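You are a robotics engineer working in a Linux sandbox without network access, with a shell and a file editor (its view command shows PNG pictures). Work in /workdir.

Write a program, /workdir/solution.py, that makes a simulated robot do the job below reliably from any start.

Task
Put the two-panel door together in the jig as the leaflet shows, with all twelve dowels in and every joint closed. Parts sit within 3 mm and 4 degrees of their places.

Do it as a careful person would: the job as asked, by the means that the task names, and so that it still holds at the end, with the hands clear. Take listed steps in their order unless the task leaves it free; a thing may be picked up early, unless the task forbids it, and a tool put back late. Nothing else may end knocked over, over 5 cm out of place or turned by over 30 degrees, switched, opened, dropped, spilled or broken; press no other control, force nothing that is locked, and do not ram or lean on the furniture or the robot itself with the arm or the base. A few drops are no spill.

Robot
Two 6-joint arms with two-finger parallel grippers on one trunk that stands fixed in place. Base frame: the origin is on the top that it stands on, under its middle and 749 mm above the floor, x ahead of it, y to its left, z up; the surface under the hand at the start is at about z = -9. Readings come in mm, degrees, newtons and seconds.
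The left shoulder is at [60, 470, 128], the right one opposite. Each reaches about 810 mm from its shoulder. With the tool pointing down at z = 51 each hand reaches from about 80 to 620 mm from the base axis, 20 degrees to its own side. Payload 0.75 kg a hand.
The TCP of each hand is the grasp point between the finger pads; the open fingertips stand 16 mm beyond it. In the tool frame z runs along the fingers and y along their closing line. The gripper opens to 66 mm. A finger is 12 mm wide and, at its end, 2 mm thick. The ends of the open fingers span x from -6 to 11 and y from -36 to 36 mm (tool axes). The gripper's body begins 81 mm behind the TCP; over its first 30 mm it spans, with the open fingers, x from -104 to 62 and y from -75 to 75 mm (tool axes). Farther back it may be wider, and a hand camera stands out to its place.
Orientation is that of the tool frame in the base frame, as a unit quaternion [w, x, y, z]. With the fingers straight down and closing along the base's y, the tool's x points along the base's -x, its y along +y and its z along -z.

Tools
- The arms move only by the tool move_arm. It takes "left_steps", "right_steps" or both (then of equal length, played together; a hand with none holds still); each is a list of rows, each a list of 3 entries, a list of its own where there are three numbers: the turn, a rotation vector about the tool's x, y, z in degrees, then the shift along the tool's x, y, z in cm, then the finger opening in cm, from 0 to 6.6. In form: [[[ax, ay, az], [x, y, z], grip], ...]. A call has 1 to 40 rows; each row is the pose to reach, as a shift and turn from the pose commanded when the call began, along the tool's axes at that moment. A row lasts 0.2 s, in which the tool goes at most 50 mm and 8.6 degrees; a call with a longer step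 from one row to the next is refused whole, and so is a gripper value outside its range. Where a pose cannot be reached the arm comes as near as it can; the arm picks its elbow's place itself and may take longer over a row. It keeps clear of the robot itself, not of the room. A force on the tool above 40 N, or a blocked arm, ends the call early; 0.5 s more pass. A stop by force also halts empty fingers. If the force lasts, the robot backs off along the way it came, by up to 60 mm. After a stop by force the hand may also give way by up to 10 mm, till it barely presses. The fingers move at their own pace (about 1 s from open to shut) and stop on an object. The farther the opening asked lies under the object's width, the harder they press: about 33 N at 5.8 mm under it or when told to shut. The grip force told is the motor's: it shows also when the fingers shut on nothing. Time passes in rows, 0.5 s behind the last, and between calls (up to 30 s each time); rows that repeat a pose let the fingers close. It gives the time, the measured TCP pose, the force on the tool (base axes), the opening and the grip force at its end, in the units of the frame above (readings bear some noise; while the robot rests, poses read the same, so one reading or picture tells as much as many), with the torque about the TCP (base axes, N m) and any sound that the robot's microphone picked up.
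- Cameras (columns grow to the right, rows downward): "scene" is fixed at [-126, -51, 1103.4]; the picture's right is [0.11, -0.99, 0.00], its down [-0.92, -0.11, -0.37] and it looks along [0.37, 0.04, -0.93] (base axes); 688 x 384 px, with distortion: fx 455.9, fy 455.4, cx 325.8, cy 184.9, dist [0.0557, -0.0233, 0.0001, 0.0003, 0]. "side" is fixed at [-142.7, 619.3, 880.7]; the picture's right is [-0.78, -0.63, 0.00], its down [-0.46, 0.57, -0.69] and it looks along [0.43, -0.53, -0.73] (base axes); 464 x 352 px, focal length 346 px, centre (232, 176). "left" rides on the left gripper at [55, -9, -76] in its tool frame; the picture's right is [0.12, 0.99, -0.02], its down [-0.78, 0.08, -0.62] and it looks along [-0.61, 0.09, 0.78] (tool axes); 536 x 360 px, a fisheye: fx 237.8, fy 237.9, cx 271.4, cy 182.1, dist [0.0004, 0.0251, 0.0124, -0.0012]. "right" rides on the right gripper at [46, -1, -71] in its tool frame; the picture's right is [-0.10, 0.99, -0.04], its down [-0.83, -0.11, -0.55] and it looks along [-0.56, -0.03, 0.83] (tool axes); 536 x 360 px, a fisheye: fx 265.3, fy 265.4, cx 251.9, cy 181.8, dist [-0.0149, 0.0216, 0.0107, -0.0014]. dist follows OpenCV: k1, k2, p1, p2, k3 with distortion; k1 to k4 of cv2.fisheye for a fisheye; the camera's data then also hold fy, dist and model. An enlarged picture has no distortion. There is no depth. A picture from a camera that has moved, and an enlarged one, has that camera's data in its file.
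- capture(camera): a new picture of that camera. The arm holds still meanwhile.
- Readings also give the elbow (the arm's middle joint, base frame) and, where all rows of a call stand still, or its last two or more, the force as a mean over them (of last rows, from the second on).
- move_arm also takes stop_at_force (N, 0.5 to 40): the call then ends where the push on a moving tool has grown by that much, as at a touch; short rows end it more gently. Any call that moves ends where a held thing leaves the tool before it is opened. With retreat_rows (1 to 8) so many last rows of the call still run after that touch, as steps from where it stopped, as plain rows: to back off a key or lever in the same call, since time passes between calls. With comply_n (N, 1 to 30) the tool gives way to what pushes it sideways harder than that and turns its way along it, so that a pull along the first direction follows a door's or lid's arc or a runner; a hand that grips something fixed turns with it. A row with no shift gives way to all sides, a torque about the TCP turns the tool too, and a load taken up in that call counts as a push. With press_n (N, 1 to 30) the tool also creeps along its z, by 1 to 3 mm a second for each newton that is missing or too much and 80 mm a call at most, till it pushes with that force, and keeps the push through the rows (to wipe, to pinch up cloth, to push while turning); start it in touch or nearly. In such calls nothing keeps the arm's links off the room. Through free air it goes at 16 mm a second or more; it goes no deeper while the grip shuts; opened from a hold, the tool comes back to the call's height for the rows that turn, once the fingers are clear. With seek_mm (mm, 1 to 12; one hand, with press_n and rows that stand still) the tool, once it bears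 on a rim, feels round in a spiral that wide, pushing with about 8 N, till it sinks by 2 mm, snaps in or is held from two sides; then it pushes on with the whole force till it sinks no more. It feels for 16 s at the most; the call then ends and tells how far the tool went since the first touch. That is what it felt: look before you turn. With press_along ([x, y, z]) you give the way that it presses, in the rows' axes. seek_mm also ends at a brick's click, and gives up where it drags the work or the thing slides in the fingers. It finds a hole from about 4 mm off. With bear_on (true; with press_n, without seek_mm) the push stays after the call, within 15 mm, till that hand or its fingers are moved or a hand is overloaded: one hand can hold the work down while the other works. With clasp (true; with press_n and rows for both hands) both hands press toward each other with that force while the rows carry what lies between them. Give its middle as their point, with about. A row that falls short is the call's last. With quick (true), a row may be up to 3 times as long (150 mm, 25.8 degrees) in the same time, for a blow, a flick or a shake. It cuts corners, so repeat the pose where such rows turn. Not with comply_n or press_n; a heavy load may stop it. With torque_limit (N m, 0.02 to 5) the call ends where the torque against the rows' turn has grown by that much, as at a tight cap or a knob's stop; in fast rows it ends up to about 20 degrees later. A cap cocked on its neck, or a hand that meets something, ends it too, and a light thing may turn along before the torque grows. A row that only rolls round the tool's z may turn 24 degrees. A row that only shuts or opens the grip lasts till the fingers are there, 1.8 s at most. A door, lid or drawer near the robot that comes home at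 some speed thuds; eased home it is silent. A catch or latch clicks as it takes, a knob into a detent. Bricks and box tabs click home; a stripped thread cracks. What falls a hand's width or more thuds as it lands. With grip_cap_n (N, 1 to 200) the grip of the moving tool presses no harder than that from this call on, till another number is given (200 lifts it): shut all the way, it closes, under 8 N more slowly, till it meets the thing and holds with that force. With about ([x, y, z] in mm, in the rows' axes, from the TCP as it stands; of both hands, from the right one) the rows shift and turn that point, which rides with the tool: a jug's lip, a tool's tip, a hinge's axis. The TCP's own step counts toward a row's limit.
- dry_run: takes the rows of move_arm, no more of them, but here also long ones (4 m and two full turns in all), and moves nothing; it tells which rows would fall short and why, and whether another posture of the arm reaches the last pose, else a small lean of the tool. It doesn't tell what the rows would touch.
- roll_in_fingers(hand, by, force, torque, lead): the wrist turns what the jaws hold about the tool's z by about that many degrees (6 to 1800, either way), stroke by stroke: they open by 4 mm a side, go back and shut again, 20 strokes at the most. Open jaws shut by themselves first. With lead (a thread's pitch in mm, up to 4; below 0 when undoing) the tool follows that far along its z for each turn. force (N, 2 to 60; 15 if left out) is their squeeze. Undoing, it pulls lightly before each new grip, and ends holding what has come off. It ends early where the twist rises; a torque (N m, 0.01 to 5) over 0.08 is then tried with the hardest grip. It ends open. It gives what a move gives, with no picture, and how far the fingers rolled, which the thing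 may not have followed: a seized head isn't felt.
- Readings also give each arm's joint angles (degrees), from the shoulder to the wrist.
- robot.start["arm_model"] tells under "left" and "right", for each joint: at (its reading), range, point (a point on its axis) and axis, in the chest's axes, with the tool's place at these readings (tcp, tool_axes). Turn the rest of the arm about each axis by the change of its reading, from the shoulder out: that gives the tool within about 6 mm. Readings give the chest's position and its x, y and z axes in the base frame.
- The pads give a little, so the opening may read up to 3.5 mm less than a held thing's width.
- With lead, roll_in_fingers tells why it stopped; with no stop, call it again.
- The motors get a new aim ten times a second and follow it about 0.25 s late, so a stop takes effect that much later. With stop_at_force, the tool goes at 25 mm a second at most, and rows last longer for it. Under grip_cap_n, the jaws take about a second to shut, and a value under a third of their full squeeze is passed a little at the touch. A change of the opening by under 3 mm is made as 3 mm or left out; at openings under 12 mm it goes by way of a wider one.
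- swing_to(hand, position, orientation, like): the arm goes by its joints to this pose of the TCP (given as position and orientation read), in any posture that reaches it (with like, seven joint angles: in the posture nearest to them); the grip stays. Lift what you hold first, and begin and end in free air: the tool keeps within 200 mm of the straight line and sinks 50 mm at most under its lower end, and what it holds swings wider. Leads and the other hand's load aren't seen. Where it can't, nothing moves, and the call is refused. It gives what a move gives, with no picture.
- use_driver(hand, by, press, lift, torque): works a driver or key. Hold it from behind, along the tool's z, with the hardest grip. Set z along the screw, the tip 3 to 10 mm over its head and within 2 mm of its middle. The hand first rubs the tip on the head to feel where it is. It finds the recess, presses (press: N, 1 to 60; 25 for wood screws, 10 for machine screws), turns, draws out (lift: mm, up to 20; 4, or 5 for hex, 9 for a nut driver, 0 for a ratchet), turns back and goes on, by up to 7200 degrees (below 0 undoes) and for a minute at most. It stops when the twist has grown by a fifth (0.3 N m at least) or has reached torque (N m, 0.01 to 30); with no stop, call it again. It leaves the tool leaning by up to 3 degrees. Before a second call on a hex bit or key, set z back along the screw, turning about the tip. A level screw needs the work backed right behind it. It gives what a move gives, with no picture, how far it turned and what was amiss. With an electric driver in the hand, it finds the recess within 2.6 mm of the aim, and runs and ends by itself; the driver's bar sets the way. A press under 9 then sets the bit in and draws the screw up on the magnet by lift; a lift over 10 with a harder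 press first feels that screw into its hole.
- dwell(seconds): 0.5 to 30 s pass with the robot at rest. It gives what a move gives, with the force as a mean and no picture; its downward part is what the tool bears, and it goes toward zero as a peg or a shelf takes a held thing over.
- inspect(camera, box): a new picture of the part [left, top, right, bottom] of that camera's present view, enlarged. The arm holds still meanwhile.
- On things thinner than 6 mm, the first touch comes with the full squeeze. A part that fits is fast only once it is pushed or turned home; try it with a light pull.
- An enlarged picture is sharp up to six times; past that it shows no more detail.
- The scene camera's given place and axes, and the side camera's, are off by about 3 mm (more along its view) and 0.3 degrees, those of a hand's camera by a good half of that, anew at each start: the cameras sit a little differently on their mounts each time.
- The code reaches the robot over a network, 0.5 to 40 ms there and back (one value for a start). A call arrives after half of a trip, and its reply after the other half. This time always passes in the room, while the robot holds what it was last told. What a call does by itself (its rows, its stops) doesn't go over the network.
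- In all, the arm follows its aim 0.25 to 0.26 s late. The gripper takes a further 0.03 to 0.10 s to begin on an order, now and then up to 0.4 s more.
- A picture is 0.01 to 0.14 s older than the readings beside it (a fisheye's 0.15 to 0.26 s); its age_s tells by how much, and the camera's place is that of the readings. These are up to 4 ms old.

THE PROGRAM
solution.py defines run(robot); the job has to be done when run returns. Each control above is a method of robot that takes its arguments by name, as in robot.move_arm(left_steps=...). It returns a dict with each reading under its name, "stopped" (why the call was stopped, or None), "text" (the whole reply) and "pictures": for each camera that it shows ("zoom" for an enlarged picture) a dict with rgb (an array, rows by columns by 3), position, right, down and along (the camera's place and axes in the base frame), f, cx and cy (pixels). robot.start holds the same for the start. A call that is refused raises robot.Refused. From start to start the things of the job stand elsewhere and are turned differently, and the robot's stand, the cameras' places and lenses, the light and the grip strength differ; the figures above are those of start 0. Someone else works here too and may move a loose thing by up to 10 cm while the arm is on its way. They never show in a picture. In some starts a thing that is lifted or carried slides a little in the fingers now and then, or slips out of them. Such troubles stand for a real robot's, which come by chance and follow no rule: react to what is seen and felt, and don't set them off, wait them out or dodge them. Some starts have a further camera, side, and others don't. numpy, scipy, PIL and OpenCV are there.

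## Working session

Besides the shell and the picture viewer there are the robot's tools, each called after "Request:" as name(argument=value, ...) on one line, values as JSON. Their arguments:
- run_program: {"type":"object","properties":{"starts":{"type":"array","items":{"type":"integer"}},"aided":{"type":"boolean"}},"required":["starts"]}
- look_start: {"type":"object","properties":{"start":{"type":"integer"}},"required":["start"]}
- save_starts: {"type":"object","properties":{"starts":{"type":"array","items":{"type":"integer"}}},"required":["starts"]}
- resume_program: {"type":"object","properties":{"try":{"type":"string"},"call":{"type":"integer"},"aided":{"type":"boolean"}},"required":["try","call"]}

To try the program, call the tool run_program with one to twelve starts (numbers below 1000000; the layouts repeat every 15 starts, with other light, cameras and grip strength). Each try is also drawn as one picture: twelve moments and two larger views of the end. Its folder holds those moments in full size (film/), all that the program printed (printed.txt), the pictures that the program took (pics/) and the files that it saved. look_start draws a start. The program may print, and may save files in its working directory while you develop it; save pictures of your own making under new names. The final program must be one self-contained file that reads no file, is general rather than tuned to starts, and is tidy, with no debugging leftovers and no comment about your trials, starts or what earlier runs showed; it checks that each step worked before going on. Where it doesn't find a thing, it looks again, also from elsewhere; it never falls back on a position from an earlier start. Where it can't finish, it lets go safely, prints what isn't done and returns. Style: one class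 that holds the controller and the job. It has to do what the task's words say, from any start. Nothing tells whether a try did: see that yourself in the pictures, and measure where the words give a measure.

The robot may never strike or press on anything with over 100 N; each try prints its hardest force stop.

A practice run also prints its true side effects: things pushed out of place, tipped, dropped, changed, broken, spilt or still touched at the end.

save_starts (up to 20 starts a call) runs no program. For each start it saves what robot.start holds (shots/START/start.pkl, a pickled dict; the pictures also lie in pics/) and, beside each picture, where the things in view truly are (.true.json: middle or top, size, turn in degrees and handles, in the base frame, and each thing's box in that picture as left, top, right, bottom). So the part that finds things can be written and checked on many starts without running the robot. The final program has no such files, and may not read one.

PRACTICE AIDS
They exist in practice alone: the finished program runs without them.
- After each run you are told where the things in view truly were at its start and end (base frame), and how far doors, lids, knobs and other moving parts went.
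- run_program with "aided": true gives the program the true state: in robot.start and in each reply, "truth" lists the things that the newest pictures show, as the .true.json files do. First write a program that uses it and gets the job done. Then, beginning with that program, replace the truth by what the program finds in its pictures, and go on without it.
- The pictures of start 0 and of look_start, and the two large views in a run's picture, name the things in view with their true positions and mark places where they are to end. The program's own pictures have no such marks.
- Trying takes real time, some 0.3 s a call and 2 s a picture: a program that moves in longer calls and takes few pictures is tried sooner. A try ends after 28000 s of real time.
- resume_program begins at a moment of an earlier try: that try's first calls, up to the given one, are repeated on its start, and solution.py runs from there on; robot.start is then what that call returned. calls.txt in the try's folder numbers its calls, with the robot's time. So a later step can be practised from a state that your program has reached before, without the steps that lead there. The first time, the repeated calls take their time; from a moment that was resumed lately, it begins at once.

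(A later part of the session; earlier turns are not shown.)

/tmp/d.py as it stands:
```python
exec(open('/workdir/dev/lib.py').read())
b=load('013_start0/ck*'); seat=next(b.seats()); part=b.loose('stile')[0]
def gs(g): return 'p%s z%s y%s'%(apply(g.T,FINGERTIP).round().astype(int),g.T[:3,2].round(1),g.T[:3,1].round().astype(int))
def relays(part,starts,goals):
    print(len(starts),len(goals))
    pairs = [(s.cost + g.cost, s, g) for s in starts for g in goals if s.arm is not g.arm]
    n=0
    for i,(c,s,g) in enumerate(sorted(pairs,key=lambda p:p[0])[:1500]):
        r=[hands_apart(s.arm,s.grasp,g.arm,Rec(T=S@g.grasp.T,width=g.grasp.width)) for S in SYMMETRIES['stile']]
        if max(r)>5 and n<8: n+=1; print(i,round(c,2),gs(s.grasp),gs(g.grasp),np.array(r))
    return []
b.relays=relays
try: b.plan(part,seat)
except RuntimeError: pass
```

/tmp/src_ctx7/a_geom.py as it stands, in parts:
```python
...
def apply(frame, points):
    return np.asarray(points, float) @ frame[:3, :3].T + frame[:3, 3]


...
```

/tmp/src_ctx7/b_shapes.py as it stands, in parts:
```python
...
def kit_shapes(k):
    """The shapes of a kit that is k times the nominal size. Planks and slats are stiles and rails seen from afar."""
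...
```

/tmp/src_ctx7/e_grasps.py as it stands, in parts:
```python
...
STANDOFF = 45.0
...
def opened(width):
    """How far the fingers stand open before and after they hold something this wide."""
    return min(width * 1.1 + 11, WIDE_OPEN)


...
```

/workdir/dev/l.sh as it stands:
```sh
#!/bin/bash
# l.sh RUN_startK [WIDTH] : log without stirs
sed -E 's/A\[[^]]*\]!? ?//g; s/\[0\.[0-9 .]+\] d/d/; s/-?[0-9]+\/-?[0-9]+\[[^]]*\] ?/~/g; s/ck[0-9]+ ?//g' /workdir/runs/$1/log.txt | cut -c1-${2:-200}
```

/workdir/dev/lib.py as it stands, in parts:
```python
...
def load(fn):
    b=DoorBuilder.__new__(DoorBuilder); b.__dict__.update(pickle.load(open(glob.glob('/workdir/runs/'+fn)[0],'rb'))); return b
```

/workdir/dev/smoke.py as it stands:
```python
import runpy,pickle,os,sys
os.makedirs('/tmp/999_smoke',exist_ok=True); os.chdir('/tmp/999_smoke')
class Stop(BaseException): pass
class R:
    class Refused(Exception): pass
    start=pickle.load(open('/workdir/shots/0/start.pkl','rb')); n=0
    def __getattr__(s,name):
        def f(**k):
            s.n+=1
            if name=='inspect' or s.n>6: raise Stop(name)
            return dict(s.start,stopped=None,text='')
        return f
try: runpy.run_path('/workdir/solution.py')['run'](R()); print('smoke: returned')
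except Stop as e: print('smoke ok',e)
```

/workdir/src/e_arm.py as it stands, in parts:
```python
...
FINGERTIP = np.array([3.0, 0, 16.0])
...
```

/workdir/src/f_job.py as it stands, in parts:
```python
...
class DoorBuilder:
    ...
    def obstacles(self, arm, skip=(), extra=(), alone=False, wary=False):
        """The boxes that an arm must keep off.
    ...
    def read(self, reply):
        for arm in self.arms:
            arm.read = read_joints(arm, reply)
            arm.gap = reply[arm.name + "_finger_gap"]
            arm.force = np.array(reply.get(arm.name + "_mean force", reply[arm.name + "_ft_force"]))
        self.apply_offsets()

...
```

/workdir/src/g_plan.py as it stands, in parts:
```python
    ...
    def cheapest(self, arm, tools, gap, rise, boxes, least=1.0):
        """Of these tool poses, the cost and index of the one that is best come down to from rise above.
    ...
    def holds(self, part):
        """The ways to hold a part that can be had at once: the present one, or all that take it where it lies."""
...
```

```bash
cd /workdir && cat src/f_job.py
```

```text
# ---------------------------------------------------------------- the job

# Joint angles of the right arm in degrees; the left arm takes their mirror image.
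PARKED = (8, -40, 90, 0, 100, 0)
STOCKTAKING = [(84, 0, 121, -40, 54, 120), (56, 42, 49, 6, 106, 144), (50, -16, 114, 41, 51, 69),
               (56, 47, 42, 22, 80, 46), (85, -6, 125, -67, 44, -61), (80, 21, 86, -41, 87, -78),
               (48, 35, 68, 38, 63, -124)]
HOVER = 14.0
ASIDE = 105.0
LIKELY = 0.15


class DoorBuilder:
    """Drives both arms, keeps track of the parts and builds the door. A step that fails raises RuntimeError."""

    def __init__(self, robot):
        self.robot, self.troubles = robot, (RuntimeError, ValueError, cv2.error, robot.Refused)
        self.rng = np.random.default_rng(1)
        self.arms = [make_arm(name, robot.start) for name in ("left", "right")]
        self.left, self.right = self.arms
        self.scale, self.shapes = 1.0, kit_shapes(1.0)
        self.table, self.parts, self.room, self.waists, self.steps = -5.0, [], [], [], []
        self.overhead = self.scene = self.jig = self.tray = self.leaflet = self.upright = self.door = None
        self.setbacks = 0
        self.read(robot.start)
        for arm in self.arms:
            self.lose_aim(arm)

    # ------------------------------------------------------------ what is where

    def other(self, arm):
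        return self.right if arm is self.left else self.left

    def add(self, kind, frame):
        self.parts.append(Rec(kind=kind, T=np.array(frame), holder=None, seat=None, passes=0, doubts=0,
                              missing=False, strayed=False))
        return self.parts[-1]

    def loose(self, *kinds):
        return [part for part in self.parts if part.kind in kinds and not part.seat]

    def chain_of(self, part, tools=None):
        """A part's pose is given in the hand that holds it, in the door once it is placed, else in the base frame."""
        if part.holder:
            return [tools[part.holder.name] if tools else part.holder.tool, part]
        return [self.door, part.seat.sway, part] if part.seat else [part]

    def where(self, part):
        return chained(self.chain_of(part))

    def mislay(self, part):
        """Counts a part as missing from where it was last known."""
        part.T = self.where(part)
        if part.holder:
            part.holder.held = None
        if part.seat:
            part.seat.part, part.seat.done = None, False
        part.holder, part.seat, part.doubts, part.missing = None, None, 0, True

    def vouch(self, part, fits):
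        """Raises if the pictures don't bear a part's pose out; the second time running, it counts as missing."""
        part.doubts = 0 if fits else part.doubts + 1
        if part.doubts > 1:
            self.mislay(part)
        if not fits:
            raise RuntimeError(f"a {part.kind} is not where it was")

    def furnish(self, yaw, extras):
        """Lists what the arms must keep off: the table, the walls, their own feet and the camera's pole."""
        wall = pose(rz(yaw), self.right.shoulder) @ shift(0, -102 - 100 * abs(np.sin(yaw)) - 200, 0)
        self.room = [(plain_shape((900, 900, 50)), shift(300, 0, self.table - 50)),
                     (plain_shape((30, 30, 900)), shift()), (plain_shape((50, 50, 40)), shift()),
                     (plain_shape((130, 130, 100)), shift(0, 0, 820)),
                     (plain_shape((900, 200, 900)), wall), (plain_shape((900, 200, 900)), shift(300, 860, 0)),
                     (plain_shape((200, 900, 900)), shift(890, 0, 0))] + extras
        self.room += [(plain_shape((150, 102, 14)), shift(12, arm.shoulder[1], 6)) for arm in self.arms]
        self.waists = [(plain_shape((72, 72, 80)), shift(*arm.shoulder[:2], 70)) for arm in self.arms]

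    def obstacles(self, arm, skip=(), extra=(), alone=False, wary=False):
        """The boxes that an arm must keep off.

        With alone, the other arm and its load are left out. With wary, it keeps twice as far from door and robot.
        """
        sturdy, frail = list(self.room), self.waists + list(extra)
        for part in self.parts:
            if part.holder is not arm and not (alone and part.holder) and not any(part is other for other in skip):
                (frail if part.seat or part.missing else sturdy).append((self.shapes[part.kind], self.where(part)))
        if not alone:
            frail += arm_bodies(self.other(arm), self.other(arm).q, self.other(arm).gap)
        return boxed(sturdy, frail) if wary else boxed(sturdy + frail)

    def load_points(self, part, in_hand):
        return apply(in_hand, skin(self.shapes[part.kind].solids[0], 18))

    def load_of(self, arm):
        return self.load_points(arm.held, arm.held.T) if arm.held else None

    # ------------------------------------------------------------ moving

    def read(self, reply):
        for arm in self.arms:
            arm.read = read_joints(arm, reply)
            arm.gap = reply[arm.name + "_finger_gap"]
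            arm.force = np.array(reply.get(arm.name + "_mean force", reply[arm.name + "_ft_force"]))
        self.apply_offsets()

    def apply_offsets(self):
        for arm in self.arms:
            arm.q = arm.read + arm.offsets
            tool = links(arm, arm.q).tool
            if arm.tool is None or np.abs(twist_between(arm.tool.T, tool) / spread(0.12, 0.07)).max() > 1:
                arm.tool = node(tool)

    @staticmethod
    def lose_aim(arm):
        """Guesses the aim of an arm that merely holds its place."""
        arm.aim, arm.wear = arm.read - sag(links(arm, arm.read)), np.inf

    def anchor(self, arm, aim):
        """Gives the arm an aim close by in base coordinates. Rows build on the last aim, so its errors add up."""
        tool = links(arm.nominal, aim).tool
        like = np.insert(aim * arm.signs / DEG, 2, 0).tolist()
        try:
            self.read(self.robot.swing_to(hand=arm.name, position=tool[:3, 3].tolist(), like=like,
                                          orientation=np.roll(Rotation.from_matrix(tool[:3, :3]).as_quat(), 1).tolist()))
        except self.robot.Refused:
            return
        arm.aim, arm.wear = aim, 0

    def aims(self, arm, path, forces=0.0):
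        """What to ask of the soft joints so that they follow a path against weight and friction and exert forces."""
        out, before = [], arm.q
        point, weight = (arm.held.T[:3, 3], WEIGHTS[arm.held.kind]) if arm.held else (FINGERTIP, 0.0)
        for q, after, force in zip(path, list(path[1:]) + [path[-1]], np.zeros((len(path), 3)) + forces):
            chain = links(arm, q)
            droop = sag(chain) - (force + weight * EZ) @ jacobian(chain, apply(chain.tool, point))[:3] / STIFFNESS
            arm.heading = np.clip(arm.heading + (q - before) / (0.06 * DEG), -1, 1)
            out.append(q - arm.offsets - droop + arm.bias + arm.heading * DEAD_BAND + EXTRA_LAG * (after - q) / 0.2)
            before = q
        return out

    def play(self, arm, aims, **options):
        """Sends joint aims as rows. Gives the reason if the robot stopped them early."""
        rows = [arm.aim]
        for aim in aims:
            step = twist_between(links(arm, rows[-1]).tool, links(arm, aim).tool) / spread(42, 7.8)
            rows += list(np.linspace(rows[-1], aim, int(np.linalg.norm(step.reshape(2, 3), axis=1).max()) + 2)[1:])
        for first in range(1, len(rows), 40):
            batch = rows[first:first + 40]
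            twists = [twist_between(links(arm, arm.aim).tool, links(arm, aim).tool) for aim in batch]
            steps = [[(twist[3:] / DEG).tolist(), (twist[:3] / 10).tolist(), arm.grip / 10] for twist in twists]
            reply = self.robot.move_arm(**{arm.name + "_steps": steps}, **options)
            self.read(reply)
            arm.aim, arm.wear = batch[-1], arm.wear + 1
            stopped = reply["stopped"] or ("out of reach" if "out of reach" in reply["text"] else None)
            if stopped:
                self.lose_aim(arm)
            self.check_grips()
            if stopped:
                return stopped
        return None

    @staticmethod
    def is_gripping(arm, grasp):
        return max(grasp.width - 4, 1.5) < arm.gap < grasp.width + 3

    def check_grips(self):
        for arm in self.arms:
            if arm.held and not self.is_gripping(arm, arm.grasp):
                part = arm.held
                self.mislay(part)
                raise RuntimeError(f"the {part.kind} has slipped out of the {arm.name} hand")

    def follow(self, arm, path, step):
        rows = paced(arm, path, step)
        stopped = self.play(arm, self.aims(arm, rows + rows[-1:]))
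        if stopped:
            raise RuntimeError(f"the {arm.name} arm was stopped: {stopped}")

    @staticmethod
    def learn(arm, goal):
        """Averages how far an arm strays from its goals hereabouts; it must stand in free air."""
        arm.bias = arm.bias + max(1 / (arm.samples + 1.5), 0.25) * np.clip(goal - arm.q, -DEG, DEG)
        arm.samples += 1

    def go(self, arm, goal, margins):
        """Takes an arm to these joint angles round all that is known, slowly where room is short. Tells if it could."""
        boxes, load = self.obstacles(arm, wary=True), self.load_of(arm)

        def rooms(q):
            return clearances(arm, q, arm.gap, boxes, load)

        for wanted in margins:
            path = find_path(arm.q, goal, rooms, self.rng, wanted)
            if path:
                arm.bias, arm.samples = np.zeros(6), 0
                self.follow(arm, path, lambda q: np.clip(0.9 * rooms(q).min(), 10, 26 if arm.held else 36))
                if arm.wear > 40 and rooms(arm.q).min() > 15:
                    self.anchor(arm, arm.aim)
                self.learn(arm, goal)
                return True
        return False

    def make_way(self, arm, q, margin):
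        """Parks the other arm if it is idle and within the margin of where this one is going."""
        partner = self.other(arm)
        boxes = boxed(arm_bodies(partner, partner.q, partner.gap))
        if not partner.held and clearance(arm, q, arm.gap, boxes, self.load_of(arm)) < margin:
            self.park(partner)

    def travel(self, arm, goal):
        """Takes an arm to these joint angles; the other arm gives way if it must."""
        if reach_of(arm.q, goal) < 4:
            return
        arm.base = arm.footing
        self.apply_offsets()
        self.make_way(arm, goal, 30)
        if self.go(arm, goal, (20,)):
            return
        self.make_way(arm, goal, np.inf)
        if not self.go(arm, goal, (20, 13)):
            self.park(arm)
            if not self.go(arm, goal, (20, 13, 8)):
                raise RuntimeError(f"the {arm.name} arm has no free way")

    @staticmethod
    def mirrored(arm, degrees):
        return np.array(degrees) * DEG * arm.signs

    def park(self, arm):
        goal = self.mirrored(arm, PARKED)
        if reach_of(arm.q, goal) > 30 and not self.go(arm, goal, (20, 13, 8)):
            raise RuntimeError(f"the {arm.name} arm has no free way back")

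    # ------------------------------------------------------------ looking

    def zoom(self, lens, pixels, least):
        middle = (pixels.min(axis=0) + pixels.max(axis=0)) / 2
        half = np.maximum(pixels.max(axis=0) - middle, least / 2)
        middle = np.clip(middle, 10, lens["size"] - 10)
        box = np.r_[np.maximum(middle - half, 0), np.minimum(middle + half, lens["size"])]
        return self.robot.inspect(camera=lens["name"], box=[int(edge) for edge in box])["pictures"]["zoom"]

    def staged(self, view):
        view.things = [(self.shapes[part.kind], self.chain_of(part, view.tools)) for part in self.parts if not part.missing]
        return view

    def view_of(self, picture, chain, owner=None):
        screens = []
        for arm in self.arms:
            hand = hand_of(arm, arm.gap)
            screens.append((hand.fingers if arm is owner else hand, [arm.tool]))
            screens += [(shape, [node(frame)]) for shape, frame in arm_bodies(arm, arm.q, arm.gap)[:2]]
        view = make_view(picture, chain, [], screens)
        view.arm, view.tools = owner, {arm.name: arm.tool for arm in self.arms}
        return self.staged(view)

    def overview(self, points):
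        """An enlarged picture of these points from the scene camera."""
        local = apply(inv(self.scene.T), points)
        pixels = local[:, :2] / local[:, 2:] * self.overhead["f"] + [self.overhead["cx"], self.overhead["cy"]]
        return self.view_of(self.zoom(self.overhead, pixels, 64), [self.scene])

    def look(self, arm, points, least=150):
        """An enlarged picture of these points from a hand's camera."""
        local = apply(inv(arm.tool.T @ arm.camera), points)
        angles = np.arctan2(np.linalg.norm(local[:, :2], axis=1), local[:, 2])[:, None]
        pixels = unit(local[:, :2]) * angles * arm.lens["f"] + [arm.lens["cx"], arm.lens["cy"]]
        picture = self.zoom(arm.lens, pixels, least)
        lens = inv(links(arm.nominal, arm.read).tool) @ camera_pose(picture)
        mount = twisted(inv(arm.tool.T) @ links(arm, arm.q).tool, arm.mount)
        view = self.view_of(picture, [arm.tool, node(mount @ lens)], arm)
        view.read, view.lens = arm.read, lens
        return view

    def look_ahead(self, arm):
        ahead = [(x, y, 100) for x in (-5, -110) for y in (-95, 95)]
        return self.look(arm, apply(arm.tool.T, arm.camera[:3, 3] + ahead))

    def viewpoint(self, arm, points, ways, ranges, extra=()):
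        """The best joint angles from which a free hand sees the points, or None.

        ways lists (direction toward the camera, cost); the hand keeps off the extra bodies.
        """
        middle, options = points.mean(axis=0), []
        for (way, cost), (rank, distance) in itertools.product(ways, enumerate(ranges)):
            level = unit(np.cross(way, EZ))
            for roll in np.arange(8) * np.pi / 4:
                axes = np.c_[np.cross(level, -way), level, -way] @ rz(roll) @ ry(13 * DEG)
                q = joints_for(arm, pose(axes, middle + way * distance - axes @ arm.camera[:3, 3]))
                if q is not None:
                    options.append((cost + 0.4 * rank + strain(q) + reach_of(arm.q, q) / 1500 + self.rng.uniform(0, 0.1), q))
        partner = arm_bodies(self.other(arm), self.other(arm).q, self.other(arm).gap)
        boxes = self.obstacles(arm, extra=extra, wary=True)
        bodies = [(self.shapes[part.kind], self.where(part)) for part in self.parts]
        bodies = [(shape, [node(frame)]) for shape, frame in bodies + partner]
        best = (np.inf, None)
        for cost, q in sorted(options, key=lambda option: option[0]):
            if cost > best[0]:
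                break
            if clearance(arm, q, arm.gap, boxes) > 16:
                cost += 3 * blocked(apply(links(arm, q).tool, arm.camera[:3, 3]), points, bodies).mean()
                best = min(best, (cost, q), key=lambda option: option[0])
        return best[1]

    def visit(self, arm, points, bearing, rise, ranges, extra=(), least=150):
        """Looks at points with a free hand from about this bearing and height angle (degrees)."""
        ways = [(rz((bearing + a) * DEG) @ ry(-np.clip(rise + b, -5, 85) * DEG) @ EX, (a / 40) ** 2 + (b / 25) ** 2)
                for a in range(-45, 46, 15) for b in (-12, 0, 12, 24)]
        q = self.viewpoint(arm, points, ways, ranges, extra)
        if q is None:
            return []
        self.travel(arm, q)
        return [self.look(arm, points, least)]

    def corners(self, parts, grow=0.0):
        points = np.concatenate([apply(self.where(part), self.shapes[part.kind].solids[0].corners) for part in parts])
        return points + unit(points - points.mean(axis=0)) * grow

    # ------------------------------------------------------------ taking stock

    def area(self, x_from, x_to, y_from, y_to, height=0.0):
        return np.array(list(itertools.product((x_from, x_to), (y_from, y_to), (self.table, self.table + height))))

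    def resize(self, scale, views):
        self.scale, self.shapes = scale, kit_shapes(scale)
        for view in views:
            self.staged(view)

    def find_kit(self):
        """Finds jig, parts and leaflet in pictures of the scene camera."""
        wide = self.overview(self.area(110, 640, -500, 560))
        searches = [("jig", 6, (425, 66), (220, 400, -110, 110), np.arange(76, 105, 1.5), 1, 0),
                    ("stock", 15, (180, 64), (130, 400, -480, -220), np.arange(75, 106, 3), 1, 0),
                    ("plank", 14, (384, 40), (80, 520, -170, 170), np.arange(60, 121, 1.5), 2, 1),
                    ("slat", 19, (173, 40), (180, 450, 150, 560), np.arange(-36, 37, 3), 3, 1)]
        self.parts = []
        for kind, height, size, region, yaws, count, pale in searches:
            slabs = find_slabs(wide, self.table + height, size, region, yaws * DEG, count, pale)
            if len(slabs) < count:
                raise RuntimeError("not all of the kit can be seen")
            for _, x, y, yaw in slabs:
                lying = rz(yaw + (kind == "slat") * np.pi / 2) @ rx(np.pi / 2)
                self.add(kind, pose(lying, (x, y, self.table + height - 5.5)) if pale else pose(rz(yaw), (x, y, self.table)))
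        self.jig, self.tray = self.parts[:2]
        views = [self.overview(self.corners(self.loose(*kinds), 20)) for kinds in (("jig", "plank"), ("slat",))]
        views.append(self.overview(self.area(self.tray.T[0, 3] - 50, 540, *self.tray.T[1, 3] + [-120, 120], 190)))
        trials, guesses = [], [part.T for part in self.parts]
        for scale in np.arange(0.9, 1.07, 0.01):
            self.resize(scale, views)
            for part, guess in zip(self.parts, guesses):
                part.T = guess
                search(views, part, twist_grid(resting_spread(guess, 8, 0, 0, 2), 2.0, 1 * DEG), 2)
            result = fit(views, [(part, resting_spread(part.T, 3, 0, 0, 1)) for part in self.parts], (3, 2))
            trials.append((support(result.traces)[0], scale, [part.T for part in self.parts]))
        _, scale, frames = max(trials, key=lambda trial: trial[0])
        for part, frame in zip(self.parts, frames):
            part.T = frame
        self.resize(scale, views)
        self.find_panels(views[2])
        leaflet = find_leaflet(wide, self.table)
        if leaflet is None:
            raise RuntimeError("the leaflet cannot be seen")
        foot, yaw, width = leaflet
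        self.leaflet = (plain_shape((100, max(width, 450) / 2 + 15, 170)), pose(rz(yaw) @ ry(18 * DEG), foot) @ shift(85, 0, 150))
        self.furnish(np.arctan2(-self.jig.T[0, 0], self.jig.T[1, 0]), [self.leaflet])
        return views

    def find_panels(self, view):
        axes = self.jig.T[:3, :3]
        guess = pose(axes, (self.tray.T[0, 3] + 165, self.tray.T[1, 3], self.table + 100 * self.scale))
        rack = self.add("rack", guess @ shift(z=-100 * self.scale))
        best = (-1.0, None, None)
        for spacing, lean in itertools.product(range(56, 73, 4), (-2 * DEG, 2 * DEG)):
            pair = [node(pose(rx(lean), (0, side * spacing / 2, 100 * self.scale))) for side in (-1, 1)]
            view.things = [(self.shapes["panel"], [rack, link]) for link in pair]
            rack.T = guess @ shift(z=-100 * self.scale)
            search([view], rack, twist_grid(spread([60, 75, 0], 0), 3.0, 1), 3)
            search([view], rack, twist_grid(spread([8, 8, 0], 0), 1.0, 1), 2)
            result = fit([view], [(link, spread([2, 3, 1], [2, 0.2, 0.5])) for link in pair], (4, 3, 2))
            best = max(best, (support(result.traces)[0], rack.T, pair), key=lambda trial: trial[0])
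        rack.T = best[1]
        for link in best[2]:
            self.add("panel", rack.T @ link.T)
        self.staged(view)

    def take_stock(self, camera):
        """Finds the kit with a fixed camera, then looks at it with both hands to learn how far their readings are off."""
        self.overhead = lens_of(self.robot.start, camera)
        self.scene, self.parts = node(camera_pose(self.overhead)), []
        self.furnish(0.0, [(plain_shape((150, 170, 100)), shift(430, -370, 95))])
        for arm in self.arms:
            forget_errors(arm)
        self.apply_offsets()
        for arm in self.arms:
            raised = joints_for(arm, shift(z=40) @ arm.tool.T, 0.3)
            self.anchor(arm, arm.q if raised is None else raised)
        for arm in self.arms:
            self.park(arm)
        overviews = self.find_kit()
        views = []
        for arm in self.arms:
            for degrees in STOCKTAKING:
                q = self.mirrored(arm, degrees + self.setbacks * self.rng.uniform(-4, 4, 6))
                if clearance(arm, q, arm.gap, self.obstacles(arm)) > 20:
                    self.travel(arm, q)
                    views.append(self.look_ahead(arm))
            self.park(arm)
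        for view in views:
            link = node(np.eye(4))
            view.chain.append(link)
            search([view], link, twist_grid(spread(0, [10, 10, 8]), 1, np.array([0.85, 0.85, 2]) * DEG), 4)
            search([view], link, twist_grid(spread(10, [3, 3, 1.5]), [10, 10, 5], np.array([0.75, 0.75, 1.5]) * DEG), 2.5)
            view.support = support(fit([view], [(link, spread(20, 5))], (5, 3, 2)).traces)[0]
            view.chain[0].T = chained(view.chain) @ inv(view.chain[1].T)
            view.chain.pop()
        self.calibrate(views, overviews, (6, 4, 3), [view for view in views if view.support > 0.55])
        self.calibrate(views, overviews, (6, 4, 3, 2))
        slats = self.corners(self.loose("slat"), 10)
        views += self.visit(self.left, slats, 100, 45, (230, 280))
        views += self.visit(self.left, slats, -100, 45, (230, 280))
        views += self.visit(self.right, self.corners([self.tray], 20), 120, 55, (220, 270))
        views += self.visit(self.right, self.corners(self.loose("panel"), 15), 120, 40, (300, 350))
        for reaches in ((8, 5, 3, 2), (3, 2)):
            self.calibrate(views, overviews, reaches)
        self.note("stock", views, overviews)
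        for part in self.parts:
            if agreement(views + overviews, part) < 0.6:
                raise RuntimeError(f"the {part.kind} is not seen clearly")
        self.table = self.jig.T[2, 3]
        self.furnish(np.arctan2(-self.jig.T[0, 0], self.jig.T[1, 0]), [self.leaflet])
        self.sort_out(views + overviews)
        self.upright = self.jig.T @ shift(z=JIG_FLOOR * self.scale)
        self.door = node(self.upright)
        self.steps = self.seats()

    def grooves(self, views, part):
        found = [groove_evidence(views, part, self.shapes[part.kind], side) for side in (-1, 1)]
        return [np.clip(mark - 0.2, -0.2, 0.2) * min(weight / 60, 1) for mark, weight in found]

    def face_groove(self, views, part):
        back, front = self.grooves(views, part)
        part.T = part.T @ pose(ry(np.pi * (back > front)))

    def sort_out(self, views):
        """Tells by their grooves which way round stiles and rails lie and which rail is the twin; lists the dowels."""
        twin = max(self.loose("slat"), key=lambda part: min(self.grooves(views, part)))
        for part in self.loose("plank", "slat"):
            self.face_groove(views, part)
            part.kind = "stile" if part.kind == "plank" else "twin" if part is twin else "rail"
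        self.tray.kind = "tray"
        for seat in dowel_seats(self.scale):
            self.add("dowel", self.tray.T @ shift(*seat))
        for part in self.parts:
            part.home = part.T

    def calibrate(self, views, overviews, reaches, trusted=None):
        """Fits joint offsets, camera mounts, the kit's size and all its places to the pictures at once."""
        sizes = np.r_[np.array([0.7, 0.7, 0.7, 2.5, 2.5, 2.5]) * DEG, spread(1.7, 0.17), spread(1.7, 0.35)]
        chains = [links(view.arm, view.read + view.arm.offsets) for view in views]
        free = [(view.chain[0], spread(0.25, 0.06), chain.tool) for view, chain in zip(views, chains)]
        free.append((self.scene, spread([4, 4, 8], 0.35), camera_pose(self.overhead)))
        for part in self.parts:
            if part.kind in ("jig", "stock", "rack"):
                free.append((part, resting_spread(part.T, 12, 8, 0.01, 2), levelled(part.T)))
            else:
                free.append((part, resting_spread(part.T, 12, 8, 2, 2)))
        shared = np.zeros((len(free), 6, 37))
        for rows, view, chain in zip(shared, views, chains):
            rates = np.kron(np.eye(2), chain.tool[:3, :3].T) @ jacobian(chain, chain.tool[:3, 3])
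            first = 18 * (view.arm is self.right)
            rows[:, first:first + 18] = np.c_[rates, np.eye(6), carried(inv(chain.tool) @ view.arm.base)] * sizes
        for rows, view in zip(shared, views + overviews[:1]):
            rows[:3, 36] = -0.015 * view.chain[0].T[:3, :3].T @ chained(view.chain)[:3, 3]
        result = fit((trusted or views) + overviews, free, reaches, shared=shared.reshape(-1, 37))
        for arm, errors in zip(self.arms, result.sources[:36].reshape(2, 18) * sizes):
            arm.offsets, arm.mount = arm.offsets + errors[:6], arm.mount + errors[6:12]
            arm.base = arm.footing = twisted(arm.base, errors[12:])
        growth = 1 + 0.015 * result.sources[36]
        for link in self.parts + [self.scene]:
            link.T = pose(link.T[:3, :3], link.T[:3, 3] * growth)
        for view in views:
            view.chain[0].T = links(view.arm, view.read + view.arm.offsets).tool
            view.chain[1].T = twisted(np.eye(4), view.arm.mount) @ view.lens
        self.resize(self.scale * growth, views + overviews)
        self.apply_offsets()
```

```bash
cd /workdir && cat dev/lib.py && cat dev/tail_job.py && cat dev/tail_common.py && cat dev/build.sh && ls runs/050_start121 | head -30 && dev/l.sh 050_start121 160 | tail -50
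```

```text
import glob,pickle,time,sys,os
_src=''.join(open(_f).read() for _f in sorted(glob.glob('/workdir/src/[a-y]*.py'))+['/workdir/dev/tail_common.py'])
open('/tmp/all_%d.py'%os.getpid(),'w').write(_src); exec(compile(_src,'/tmp/all_%d.py'%os.getpid(),'exec'))
def load(fn):
    b=DoorBuilder.__new__(DoorBuilder); b.__dict__.update(pickle.load(open(glob.glob('/workdir/runs/'+fn)[0],'rb'))); return b
RESUME=None; SEED=0; UNTIL=99; FIX=AFTER=lambda b:0; READY=lambda b:b.get_ready(); SKIP=(); PATIENCE=99; DROPS=lambda rng:{}
def one(x): return ' '.join(str(x).replace('[','[ ').replace(']',' ]').split()).replace('[ ','[').replace(' ]',']').replace('-0. ','0 ').replace('. ',' ')
LOG=open('log.txt','w')
def log(*a,**k): print(*a,**k,file=LOG,flush=True)
RAW=open('raw.pkl','wb')
def boxdraw(im,view,frame,half):
    c=project(view,apply(frame,block(-half,half).corners))[0]
    for i,j in itertools.combinations(range(8),2):
        if bin(i^j).count('1')==1: cv2.line(im,tuple(c[i].astype(int)),tuple(c[j].astype(int)),(0,0,255),1)
    return im
class Dev(DoorBuilder):
    def play(s,arm,aims,**o):
        a0,r0=arm.aim,arm.read; out=DoorBuilder.play(s,arm,aims,**o)
        pickle.dump(dict(n=s.robot.n,arm=arm.name,by=[sys._getframe(i).f_code.co_name for i in (1,2)],a0=a0,r0=r0,aims=np.array(aims),r=arm.read,off=arm.offsets,f=arm.force,held=arm.held and (arm.held.kind,arm.held.T),gap=arm.gap,stop=out,wear=arm.wear),RAW); RAW.flush(); return out
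    def follow(s,arm,path,step):
        if arm.held and s.drops.get(s.now) and sys._getframe(1).f_code.co_name=='go':
            s.drops[s.now]-=1; rows=paced(arm,path,step); k=int(s.drng.integers(1,len(rows)+1))
            s.play(arm,s.aims(arm,rows[:k])); log('\nDROP #%d'%s.robot.n,arm.held.kind,one(s.where(arm.held)[:3,3].round()))
            for g in (arm.gap+14,0): s.read(s.robot.move_arm(**{arm.name+'_steps':[[[0,0,0],[0,0,0],g/10]]*4}))
            s.check_grips(); s.drops[s.now]+=0; raise RuntimeError('drop failed')
        DoorBuilder.follow(s,arm,path,step)
    def state(s): return {k:v for k,v in s.__dict__.items() if k not in('robot','shapes','troubles')}
    def save(s):
        pickle.dump(s.state(),open('ck_%d.pkl'%s.robot.n,'wb')); log('ck%d'%s.robot.n,end=' ')
    def advance(s,seat): DoorBuilder.advance(s,seat); s.save()
    def regroup(s,seat): s.save(); DoorBuilder.regroup(s,seat); s.save()
    def anchor(s,arm,aim):
        r0=arm.read; DoorBuilder.anchor(s,arm,aim); log('A%s%s'%(one(offset_between(links(arm,r0).tool,links(arm,arm.read).tool)[:3].round()),'!'*bool(arm.wear)),end=' ')
        pickle.dump(dict(n=s.robot.n,arm=arm.name,by=['anchor',''],r=arm.read,f=arm.force,gap=arm.gap,held=None),RAW)
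    def palest(s,views,part,*a):
        out=DoorBuilder.palest(s,views,part,*a)
        pickle.dump((s.state(),[changed(v,image=np.float16(v.image),nearness=None,pale=None,things=[]) for v in views],part,out),open('pale_%d.pkl'%s.robot.n,'wb'))
        cv2.imwrite('%04d_pale.jpg'%s.robot.n,np.hstack([cv2.resize(boxdraw(draw(v,traces=[]),v,out[1],HALVES[part.kind]*s.scale+2),(536,536)) for v in views]))
        log('\n#%d'%s.robot.n,'pale',len(views),views[0].arm and views[0].arm.name,'%.2f'%out[0],one(eul(out[1]).round()),end=' '); return out
    def restock(s,views,part):
        if part.kind in('stile','rail','twin'): log('grooves',one(np.array(s.grooves(views,part))),end=' ')
        DoorBuilder.restock(s,views,part); log('\nFOUND',part.kind,one(eul(s.where(part)).round()),part.seat and part.seat.number,end=' ')
    def note(s,tag,*a):
        if tag=='setback': log('\nSETBACK #%d'%s.robot.n,sys.exc_info()[1],[f.name for f in traceback.extract_tb(sys.exc_info()[2])][2:])
        n=s.robot.n
        if tag=='move':
            if s.now!=a[0].number: log('\n== %d %s t=%.0f'%(a[0].number,a[0].kind,s.robot.t),end=' ')
            s.now=a[0].number; assert s.setbacks<=PATIENCE
        if tag=='stir': log('%.0f/%.0f%s'%(a[2],a[0].force[2],one(a[1].round(1))),end=' ')
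        elif tag=='feet':
            if sys._getframe(2).f_code.co_name!='restock': log('feet',one(a[0].round(1)),end=' ')
        elif tag=='stock':
            vs=a[0]+a[1]; log('scale %.3f'%s.scale,s.overhead['name'],'views',one(np.array([agreement([v]) for v in vs])),'parts',one(np.array([agreement(vs,p) for p in s.parts])))
            cv2.imwrite('stock%d.jpg'%n,np.hstack([cv2.resize(draw(s.staged(v)),(536,536)) for v in vs]))
        elif tag=='mate': log('m%d'%(a[0]*100),end=' ')
        elif tag=='roll':
            log('\n#%d roll'%n,*['%s%d'%(p.kind[0],agreement([v],p,8)*100) for v,p in zip(*a)],end=' ')
            cv2.imwrite('%04d_roll.jpg'%n,np.hstack([cv2.resize(draw(v),(536,536)) for v in a[0]]))
        elif tag=='lean': log('lean%d %d>%d'%(a[1].number,a[2]*100,agreement([a[0]],a[1].part,8)*100),one(tw(twist_between(np.eye(4),a[1].sway.T))[3:].round(1)),end=' ')
        elif tag=='standing': log('stands',one(a[0].round(1)),end=' ')
        elif tag=='settled':
            views,part,start,trials=a; f=sys._getframe(2)
            while f.f_code.co_name.startswith('settle'): f=f.f_back
            tag=f.f_code.co_name
            cv2.imwrite('%04d_%s.jpg'%(n,tag),np.hstack([cv2.resize(draw(v),(536,536)) for v in views]))
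            log('\n#%d'%n,tag,'%.2f'%agreement(views,part),one(np.array([t[0] for t in trials])),'d',one(tw(twist_between(start,part.T)).round(1)),end=' ')
def run(robot):
    t0=time.time()
    if RESUME:
        b=Dev.__new__(Dev); b.setbacks=0; b.__dict__.update(pickle.load(open('/workdir/runs/%s/ck_%d.pkl'%RESUME,'rb'))); b.robot=Proxy(robot,RESUME[1]); b.shapes=kit_shapes(b.scale); b.troubles=(RuntimeError,ValueError,cv2.error,robot.Refused); b.overhead.setdefault('name','scene'); b.upright=b.jig.T@shift(z=8*b.scale); b.left.lens['name']='left'; b.right.lens['name']='right'
        for p in b.parts: p.__dict__.update({**dict(doubts=0,missing=False,strayed=False,home=p.T),**vars(p)})
        for i,t in enumerate(b.steps): t.number=i; t.moves=0
    else: b=Dev(Proxy(robot))
    b.now=-1; b.drng=np.random.default_rng(int(b.left.lens['f']*1000)+(SEED or int(os.path.basename(os.getcwd())[:3]))); b.drops=DROPS(b.drng)
    try:
        if not RESUME:
            READY(b); b.save()
        FIX(b)
        for t in b.steps: t.done=bool(t.done and t.part) or t.number>=UNTIL or t.number in SKIP
        b.assemble()
        AFTER(b)
        b.stand_clear()
    except Exception:
        print(traceback.format_exc()[-100:]); log(traceback.format_exc()); b.save()
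        for c in ('scene','left','right'): cv2.imwrite('fail_%s.jpg'%c,b.robot.capture(camera=c)['pictures'][c]['rgb'][...,::-1])
    pickle.dump(b.robot.tr,open('truth.pkl','wb'))
    print('done %d real %.0f cpu %.0f'%(sum(bool(s.done and s.part) for s in b.steps),time.time()-t0,time.process_time()))

# ---- development harness
import pickle, time, os, traceback, sys
np.set_printoptions(precision=2,suppress=True,linewidth=200)
def draw(view,k=1,traces=None):
    if traces is None:
        traces=traces_of([view],[],8)
        for t in traces: find_edges(t,3); match_edges(t,1.5)
    im=cv2.resize(view.image.clip(0,255).astype(np.uint8),None,fx=k,fy=k,interpolation=cv2.INTER_CUBIC)[...,::-1].copy()
    for t in traces:
        if t.view is view:
            for p,g,w in zip(t.pixels,t.gap,t.weight):
                cv2.circle(im,tuple((((p+.5)*k-.5)*16).round().astype(int)),16,(0,255,0) if abs(g)<1.3 and w>.05 else (0,0,255),-1,cv2.LINE_AA,4)
    return im
def eul(T): return np.r_[T[:3,3],Rotation.from_matrix(T[:3,:3]).as_euler('ZYX',degrees=True)]
def tw(t): return t/spread(1,1)
class Proxy:
    def __init__(s,robot,n=0,keep=False): s.r=robot; s.n=n; s.start=robot.start; s.Refused=robot.Refused; s.log=[] if keep else None; s.t=0; s.tr=[]; s.truth=robot.start.get('truth')
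    def __getattr__(s,name):
        f=getattr(s.r,name)
        def call(**kw):
            r=f(**kw); s.n+=1; s.t=r.get('t',s.t); s.truth=r.get('truth',s.truth); s.last=r
            for th in r.get('truth') or []:
                k=th['name']; c=np.array(th.get('centre',[0,0,0]),float); s.tr.append((s.n,k,c,th.get('yaw'),th.get('tilt')))
            if s.log is not None: s.log.append((name,kw,r))
            extra=[l for l in r['text'].split('\n') if any(w in l.lower() for w in('sound','heard','click','thud','short','stopp','microph'))]
            if extra: print('   #%d'%s.n,' | '.join(extra)[:260])
            return r
        return call
class Replay:
    Refused=ValueError
    def __init__(s,fn): d=pickle.load(open(fn,'rb')); s.start=d['start']; s.log=d['log']; s.i=0
    def __getattr__(s,name):
        def call(**kw):
            n,k,r=s.log[s.i]; s.i+=1; assert n==name,(n,name); return r
        return call
#!/bin/bash
cd /workdir; cat src/[a-y]*.py dev/tail_common.py dev/tail_$1.py > solution.py; shift; for l in "$@"; do echo "$l" >> solution.py; done; python3 -m py_compile solution.py
python3 dev/smoke.py
1200_roll.jpg
1207_roll.jpg
1208_pale.jpg
1215_pale.jpg
1215_seek.jpg
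1221_pale.jpg
1221_seek.jpg
1228_standing.jpg
1235_roll.jpg
1243_standing.jpg
1250_roll.jpg
1255_standing.jpg
1262_roll.jpg
1271_standing.jpg
1278_roll.jpg
1284_standing.jpg
1291_roll.jpg
1300_standing.jpg
calls.txt
ck_1192.pkl
ck_1221.pkl
ck_1228.pkl
ck_1235.pkl
ck_1243.pkl
ck_1250.pkl
ck_1255.pkl
ck_1262.pkl
ck_1271.pkl
ck_1278.pkl
ck_1284.pkl

== 18 stile t=0 
DROP #1190 stile [326 96 415.]

SETBACK #1192 the stile has slipped out of the left hand ['advance', 'hand_over', 'travel', 'go', 'follow', 'check_grips']
lean7 34>86 [-6.9 -0.1 -0.2] lean8 29>85 [-6.7 0.1 -0.1] lean10 40>94 [-6.8 -0.2 -0.2] lean11 36>74 [-8.1 -0.6 0.2] 
#1200 roll s80 t93 r92 r76 p94 p74 lean7 37>86 [-5 -0.2 -0.2] lean8 37>87 [-4.8 0.2 -0.1] lean9 49>94 [-4.4 -0.2 -0.2] lean10 39>76 [-1.4 -0.5 -0.1] lean11 35>9
#1207 roll s97 t88 r95 r94 p76 p97 
#1208 pale 1 None 0.45 [380 5 4 85 0 84.] 
#1215 pale 3 None 0.45 [377 1 4 85 0 86.] 
#1215 seek 0.98 d [-2.4 1.6 -1.3 6.2 0.2 0.] 
#1221 pale 6 None 0.46 [379 3 4 85 0 94.] 
#1221 seek 0.92 d [0 0.2 0 -0.2 0 0.] grooves [0 0.13] 
FOUND stile [378 3 6 85 0 90.] None 
== 7 twin t=3692 
#1228 standing 0.86 d [-1.4 1.9 -0.8 -0.7 0 0.] stands [[-1.5 22 -0.4]] m88 m88 m86 m88 m88 m88 
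SETBACK #1228 no hand can get at the twin ['advance', 'press_home', 'straighten', 'hold_for']
lean7 49>81 [-4.6 0 -0.3] lean10 50>95 [-4.9 -0.2 -0.2] lean11 57>97 [-4.7 -0.7 0.1] 
#1235 roll s95 t83 r66 r90 p95 p97 s96 
#1243 standing 0.98 d [0.1 1.4 0 -0.2 0 -0.1] stands [[-0.2 20.5 -0.4]] m88 m88 m83 m86 m81 m78 
SETBACK #1243 no hand can get at the twin ['advance', 'press_home', 'straighten', 'hold_for']
lean8 52>96 [-5.6 0.2 0.1] lean10 51>97 [-5.4 0 -0.2] lean11 56>97 [-5.3 -0.5 0.1] 
#1250 roll s96 t86 r96 r90 p97 p97 s98 
#1255 standing 0.97 d [0.2 -0.3 0.2 0 -0.1 0.2] stands [[-0.2 19.9 -0.2]] m88 m88 m94 m94 m81 m78 
SETBACK #1255 no hand can get at the twin ['advance', 'press_home', 'straighten', 'hold_for']
lean10 43>83 [-1.1 0.7 -0.6] lean11 55>88 [-5.4 -0.7 0.2] 
#1262 roll s97 t82 r80 r94 p83 p88 s96 
#1271 standing 0.95 d [-0.1 0 0 0.1 0 -0.5] stands [[-0.2 20.5 -0.2]] m88 m88 m78 m94 m81 m70 
SETBACK #1271 no hand can get at the twin ['advance', 'press_home', 'straighten', 'hold_for']
lean10 50>97 [-6.8 1.7 -0.6] lean11 48>83 [-5.2 -1 0.3] 
#1278 roll s98 t82 r76 r88 p97 p83 s98 
#1284 standing 0.97 d [-0.1 0.2 0 -0.2 -0.1 0.4] stands [[-0.3 20 -0.3]] m88 m88 m94 m88 m81 m78 
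SETBACK #1284 no hand can get at the twin ['advance', 'press_home', 'straighten', 'hold_for']
lean10 45>67 [-15.8 -0.4 -0.2] 
#1291 roll s79 t76 r71 r81 p67 p86 s97 
#1300 standing 0.86 d [0.1 0 -0.1 0.1 0 0.] stands [[-0.1 20.2 -0.4]] m88 m88 m47 
SETBACK #1300 a panel is not where it was ['advance', 'press_home', 'standing', 'check_mates', 'vouch']
Traceback (most recent call last):
  File "solution.py", line 2502, in run
    b.assemble()
    ~~~~~~~~~~^^
  File "solution.py", line 2341, in assemble
    self.note("move", seat)
    ~~~~~~~~~^^^^^^^^^^^^^^
  File "solution.py", line 2470, in note
    s.now=a[0].number; assert s.setbacks<=PATIENCE
                              ^^^^^^^^^^^^^^^^^^^^
AssertionError
```

```bash
cd /workdir && cat > /tmp/a.py <<'EOF'
exec(open('/workdir/dev/lib.py').read())
b=load('050_start121/ck_1228.pkl'); b.shapes=kit_shapes(b.scale)
for n in (7,8,9):
    seat=b.steps[n]; part=seat.part
    hs=b.holds(part)
    print(n,len(hs))
    goal=b.upright@seat.T
    for h in sorted(hs,key=lambda h:h.cost)[:6]:
        r=[]
        for skip in ([part],[p for p in b.parts if p.seat]):
            boxes=b.obstacles(h.arm,skip=skip,alone=True)
            r.append(b.cheapest(h.arm,[goal@h.grasp.T],opened(h.grasp.width),STANDOFF,boxes)[0])
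        print('  ',h.arm.name,'%.2f'%h.cost,h.grasp.width.round(),apply(h.grasp.T,FINGERTIP),h.grasp.T[:3,2],r)
EOF
python3 /tmp/a.py
```

```text
7 12
   right 0.87 11.0 [ 2.    0.   62.73] [ 0.5   0.   -0.87] [inf, np.float64(0.231419292550826)]
   right 1.01 11.0 [ 1.04  0.   43.6 ] [ 0.26 -0.   -0.97] [inf, np.float64(0.8376829113491935)]
   right 1.08 11.0 [ 1.04  0.   43.6 ] [ 0.26 -0.   -0.97] [inf, np.float64(0.32877518582673737)]
   right 1.19 11.0 [ 1.04 -0.   61.4 ] [ 0.26 -0.   -0.97] [inf, np.float64(0.18604359395466177)]
   left 1.28 11.0 [-1.04  0.   43.6 ] [-0.26 -0.   -0.97] [inf, np.float64(0.5591356265964945)]
   left 1.60 11.0 [-1.04  0.   43.6 ] [-0.26 -0.   -0.97] [inf, np.float64(0.9890481544330153)]
8 12
   right 0.55 11.0 [-0.   -0.   42.17] [ 0.  0. -1.] [inf, np.float64(0.9070828274407505)]
   right 0.73 11.0 [-0.   -0.   42.17] [ 0.  0. -1.] [inf, np.float64(0.7508835415937507)]
   right 0.88 11.0 [ 1.04 -0.   43.6 ] [ 0.26  0.   -0.97] [inf, np.float64(0.8178722374273883)]
   right 1.03 11.0 [ 1.04 -0.   61.4 ] [ 0.26  0.   -0.97] [inf, np.float64(0.6395102128899213)]
   right 1.20 11.0 [-1.04  0.   43.6 ] [-0.26  0.   -0.97] [inf, np.float64(0.8216840098830527)]
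   right 1.22 11.0 [ 1.04 -0.   61.4 ] [ 0.26  0.   -0.97] [inf, np.float64(0.3884157214603883)]
9 21
   left 0.79 11.0 [ 1.04 -0.   43.6 ] [ 0.26 -0.   -0.97] [inf, np.float64(0.2700923644249369)]
   left 0.80 11.0 [ 2.    0.   44.92] [ 0.5   0.   -0.87] [inf, np.float64(0.9479661298108255)]
   left 0.81 11.0 [-0.    0.   42.17] [ 0. -0. -1.] [inf, np.float64(0.9075768179156628)]
   left 0.85 11.0 [ 1.04 -0.   61.4 ] [ 0.26 -0.   -0.97] [inf, np.float64(1.0896118490392281)]
   left 0.91 11.0 [-0.   -0.   59.98] [ 0. -0. -1.] [inf, np.float64(1.1512653677163929)]
   left 0.96 11.0 [ 1.04 -0.   61.4 ] [ 0.26 -0.   -0.97] [inf, np.float64(0.9567346238721401)]
```

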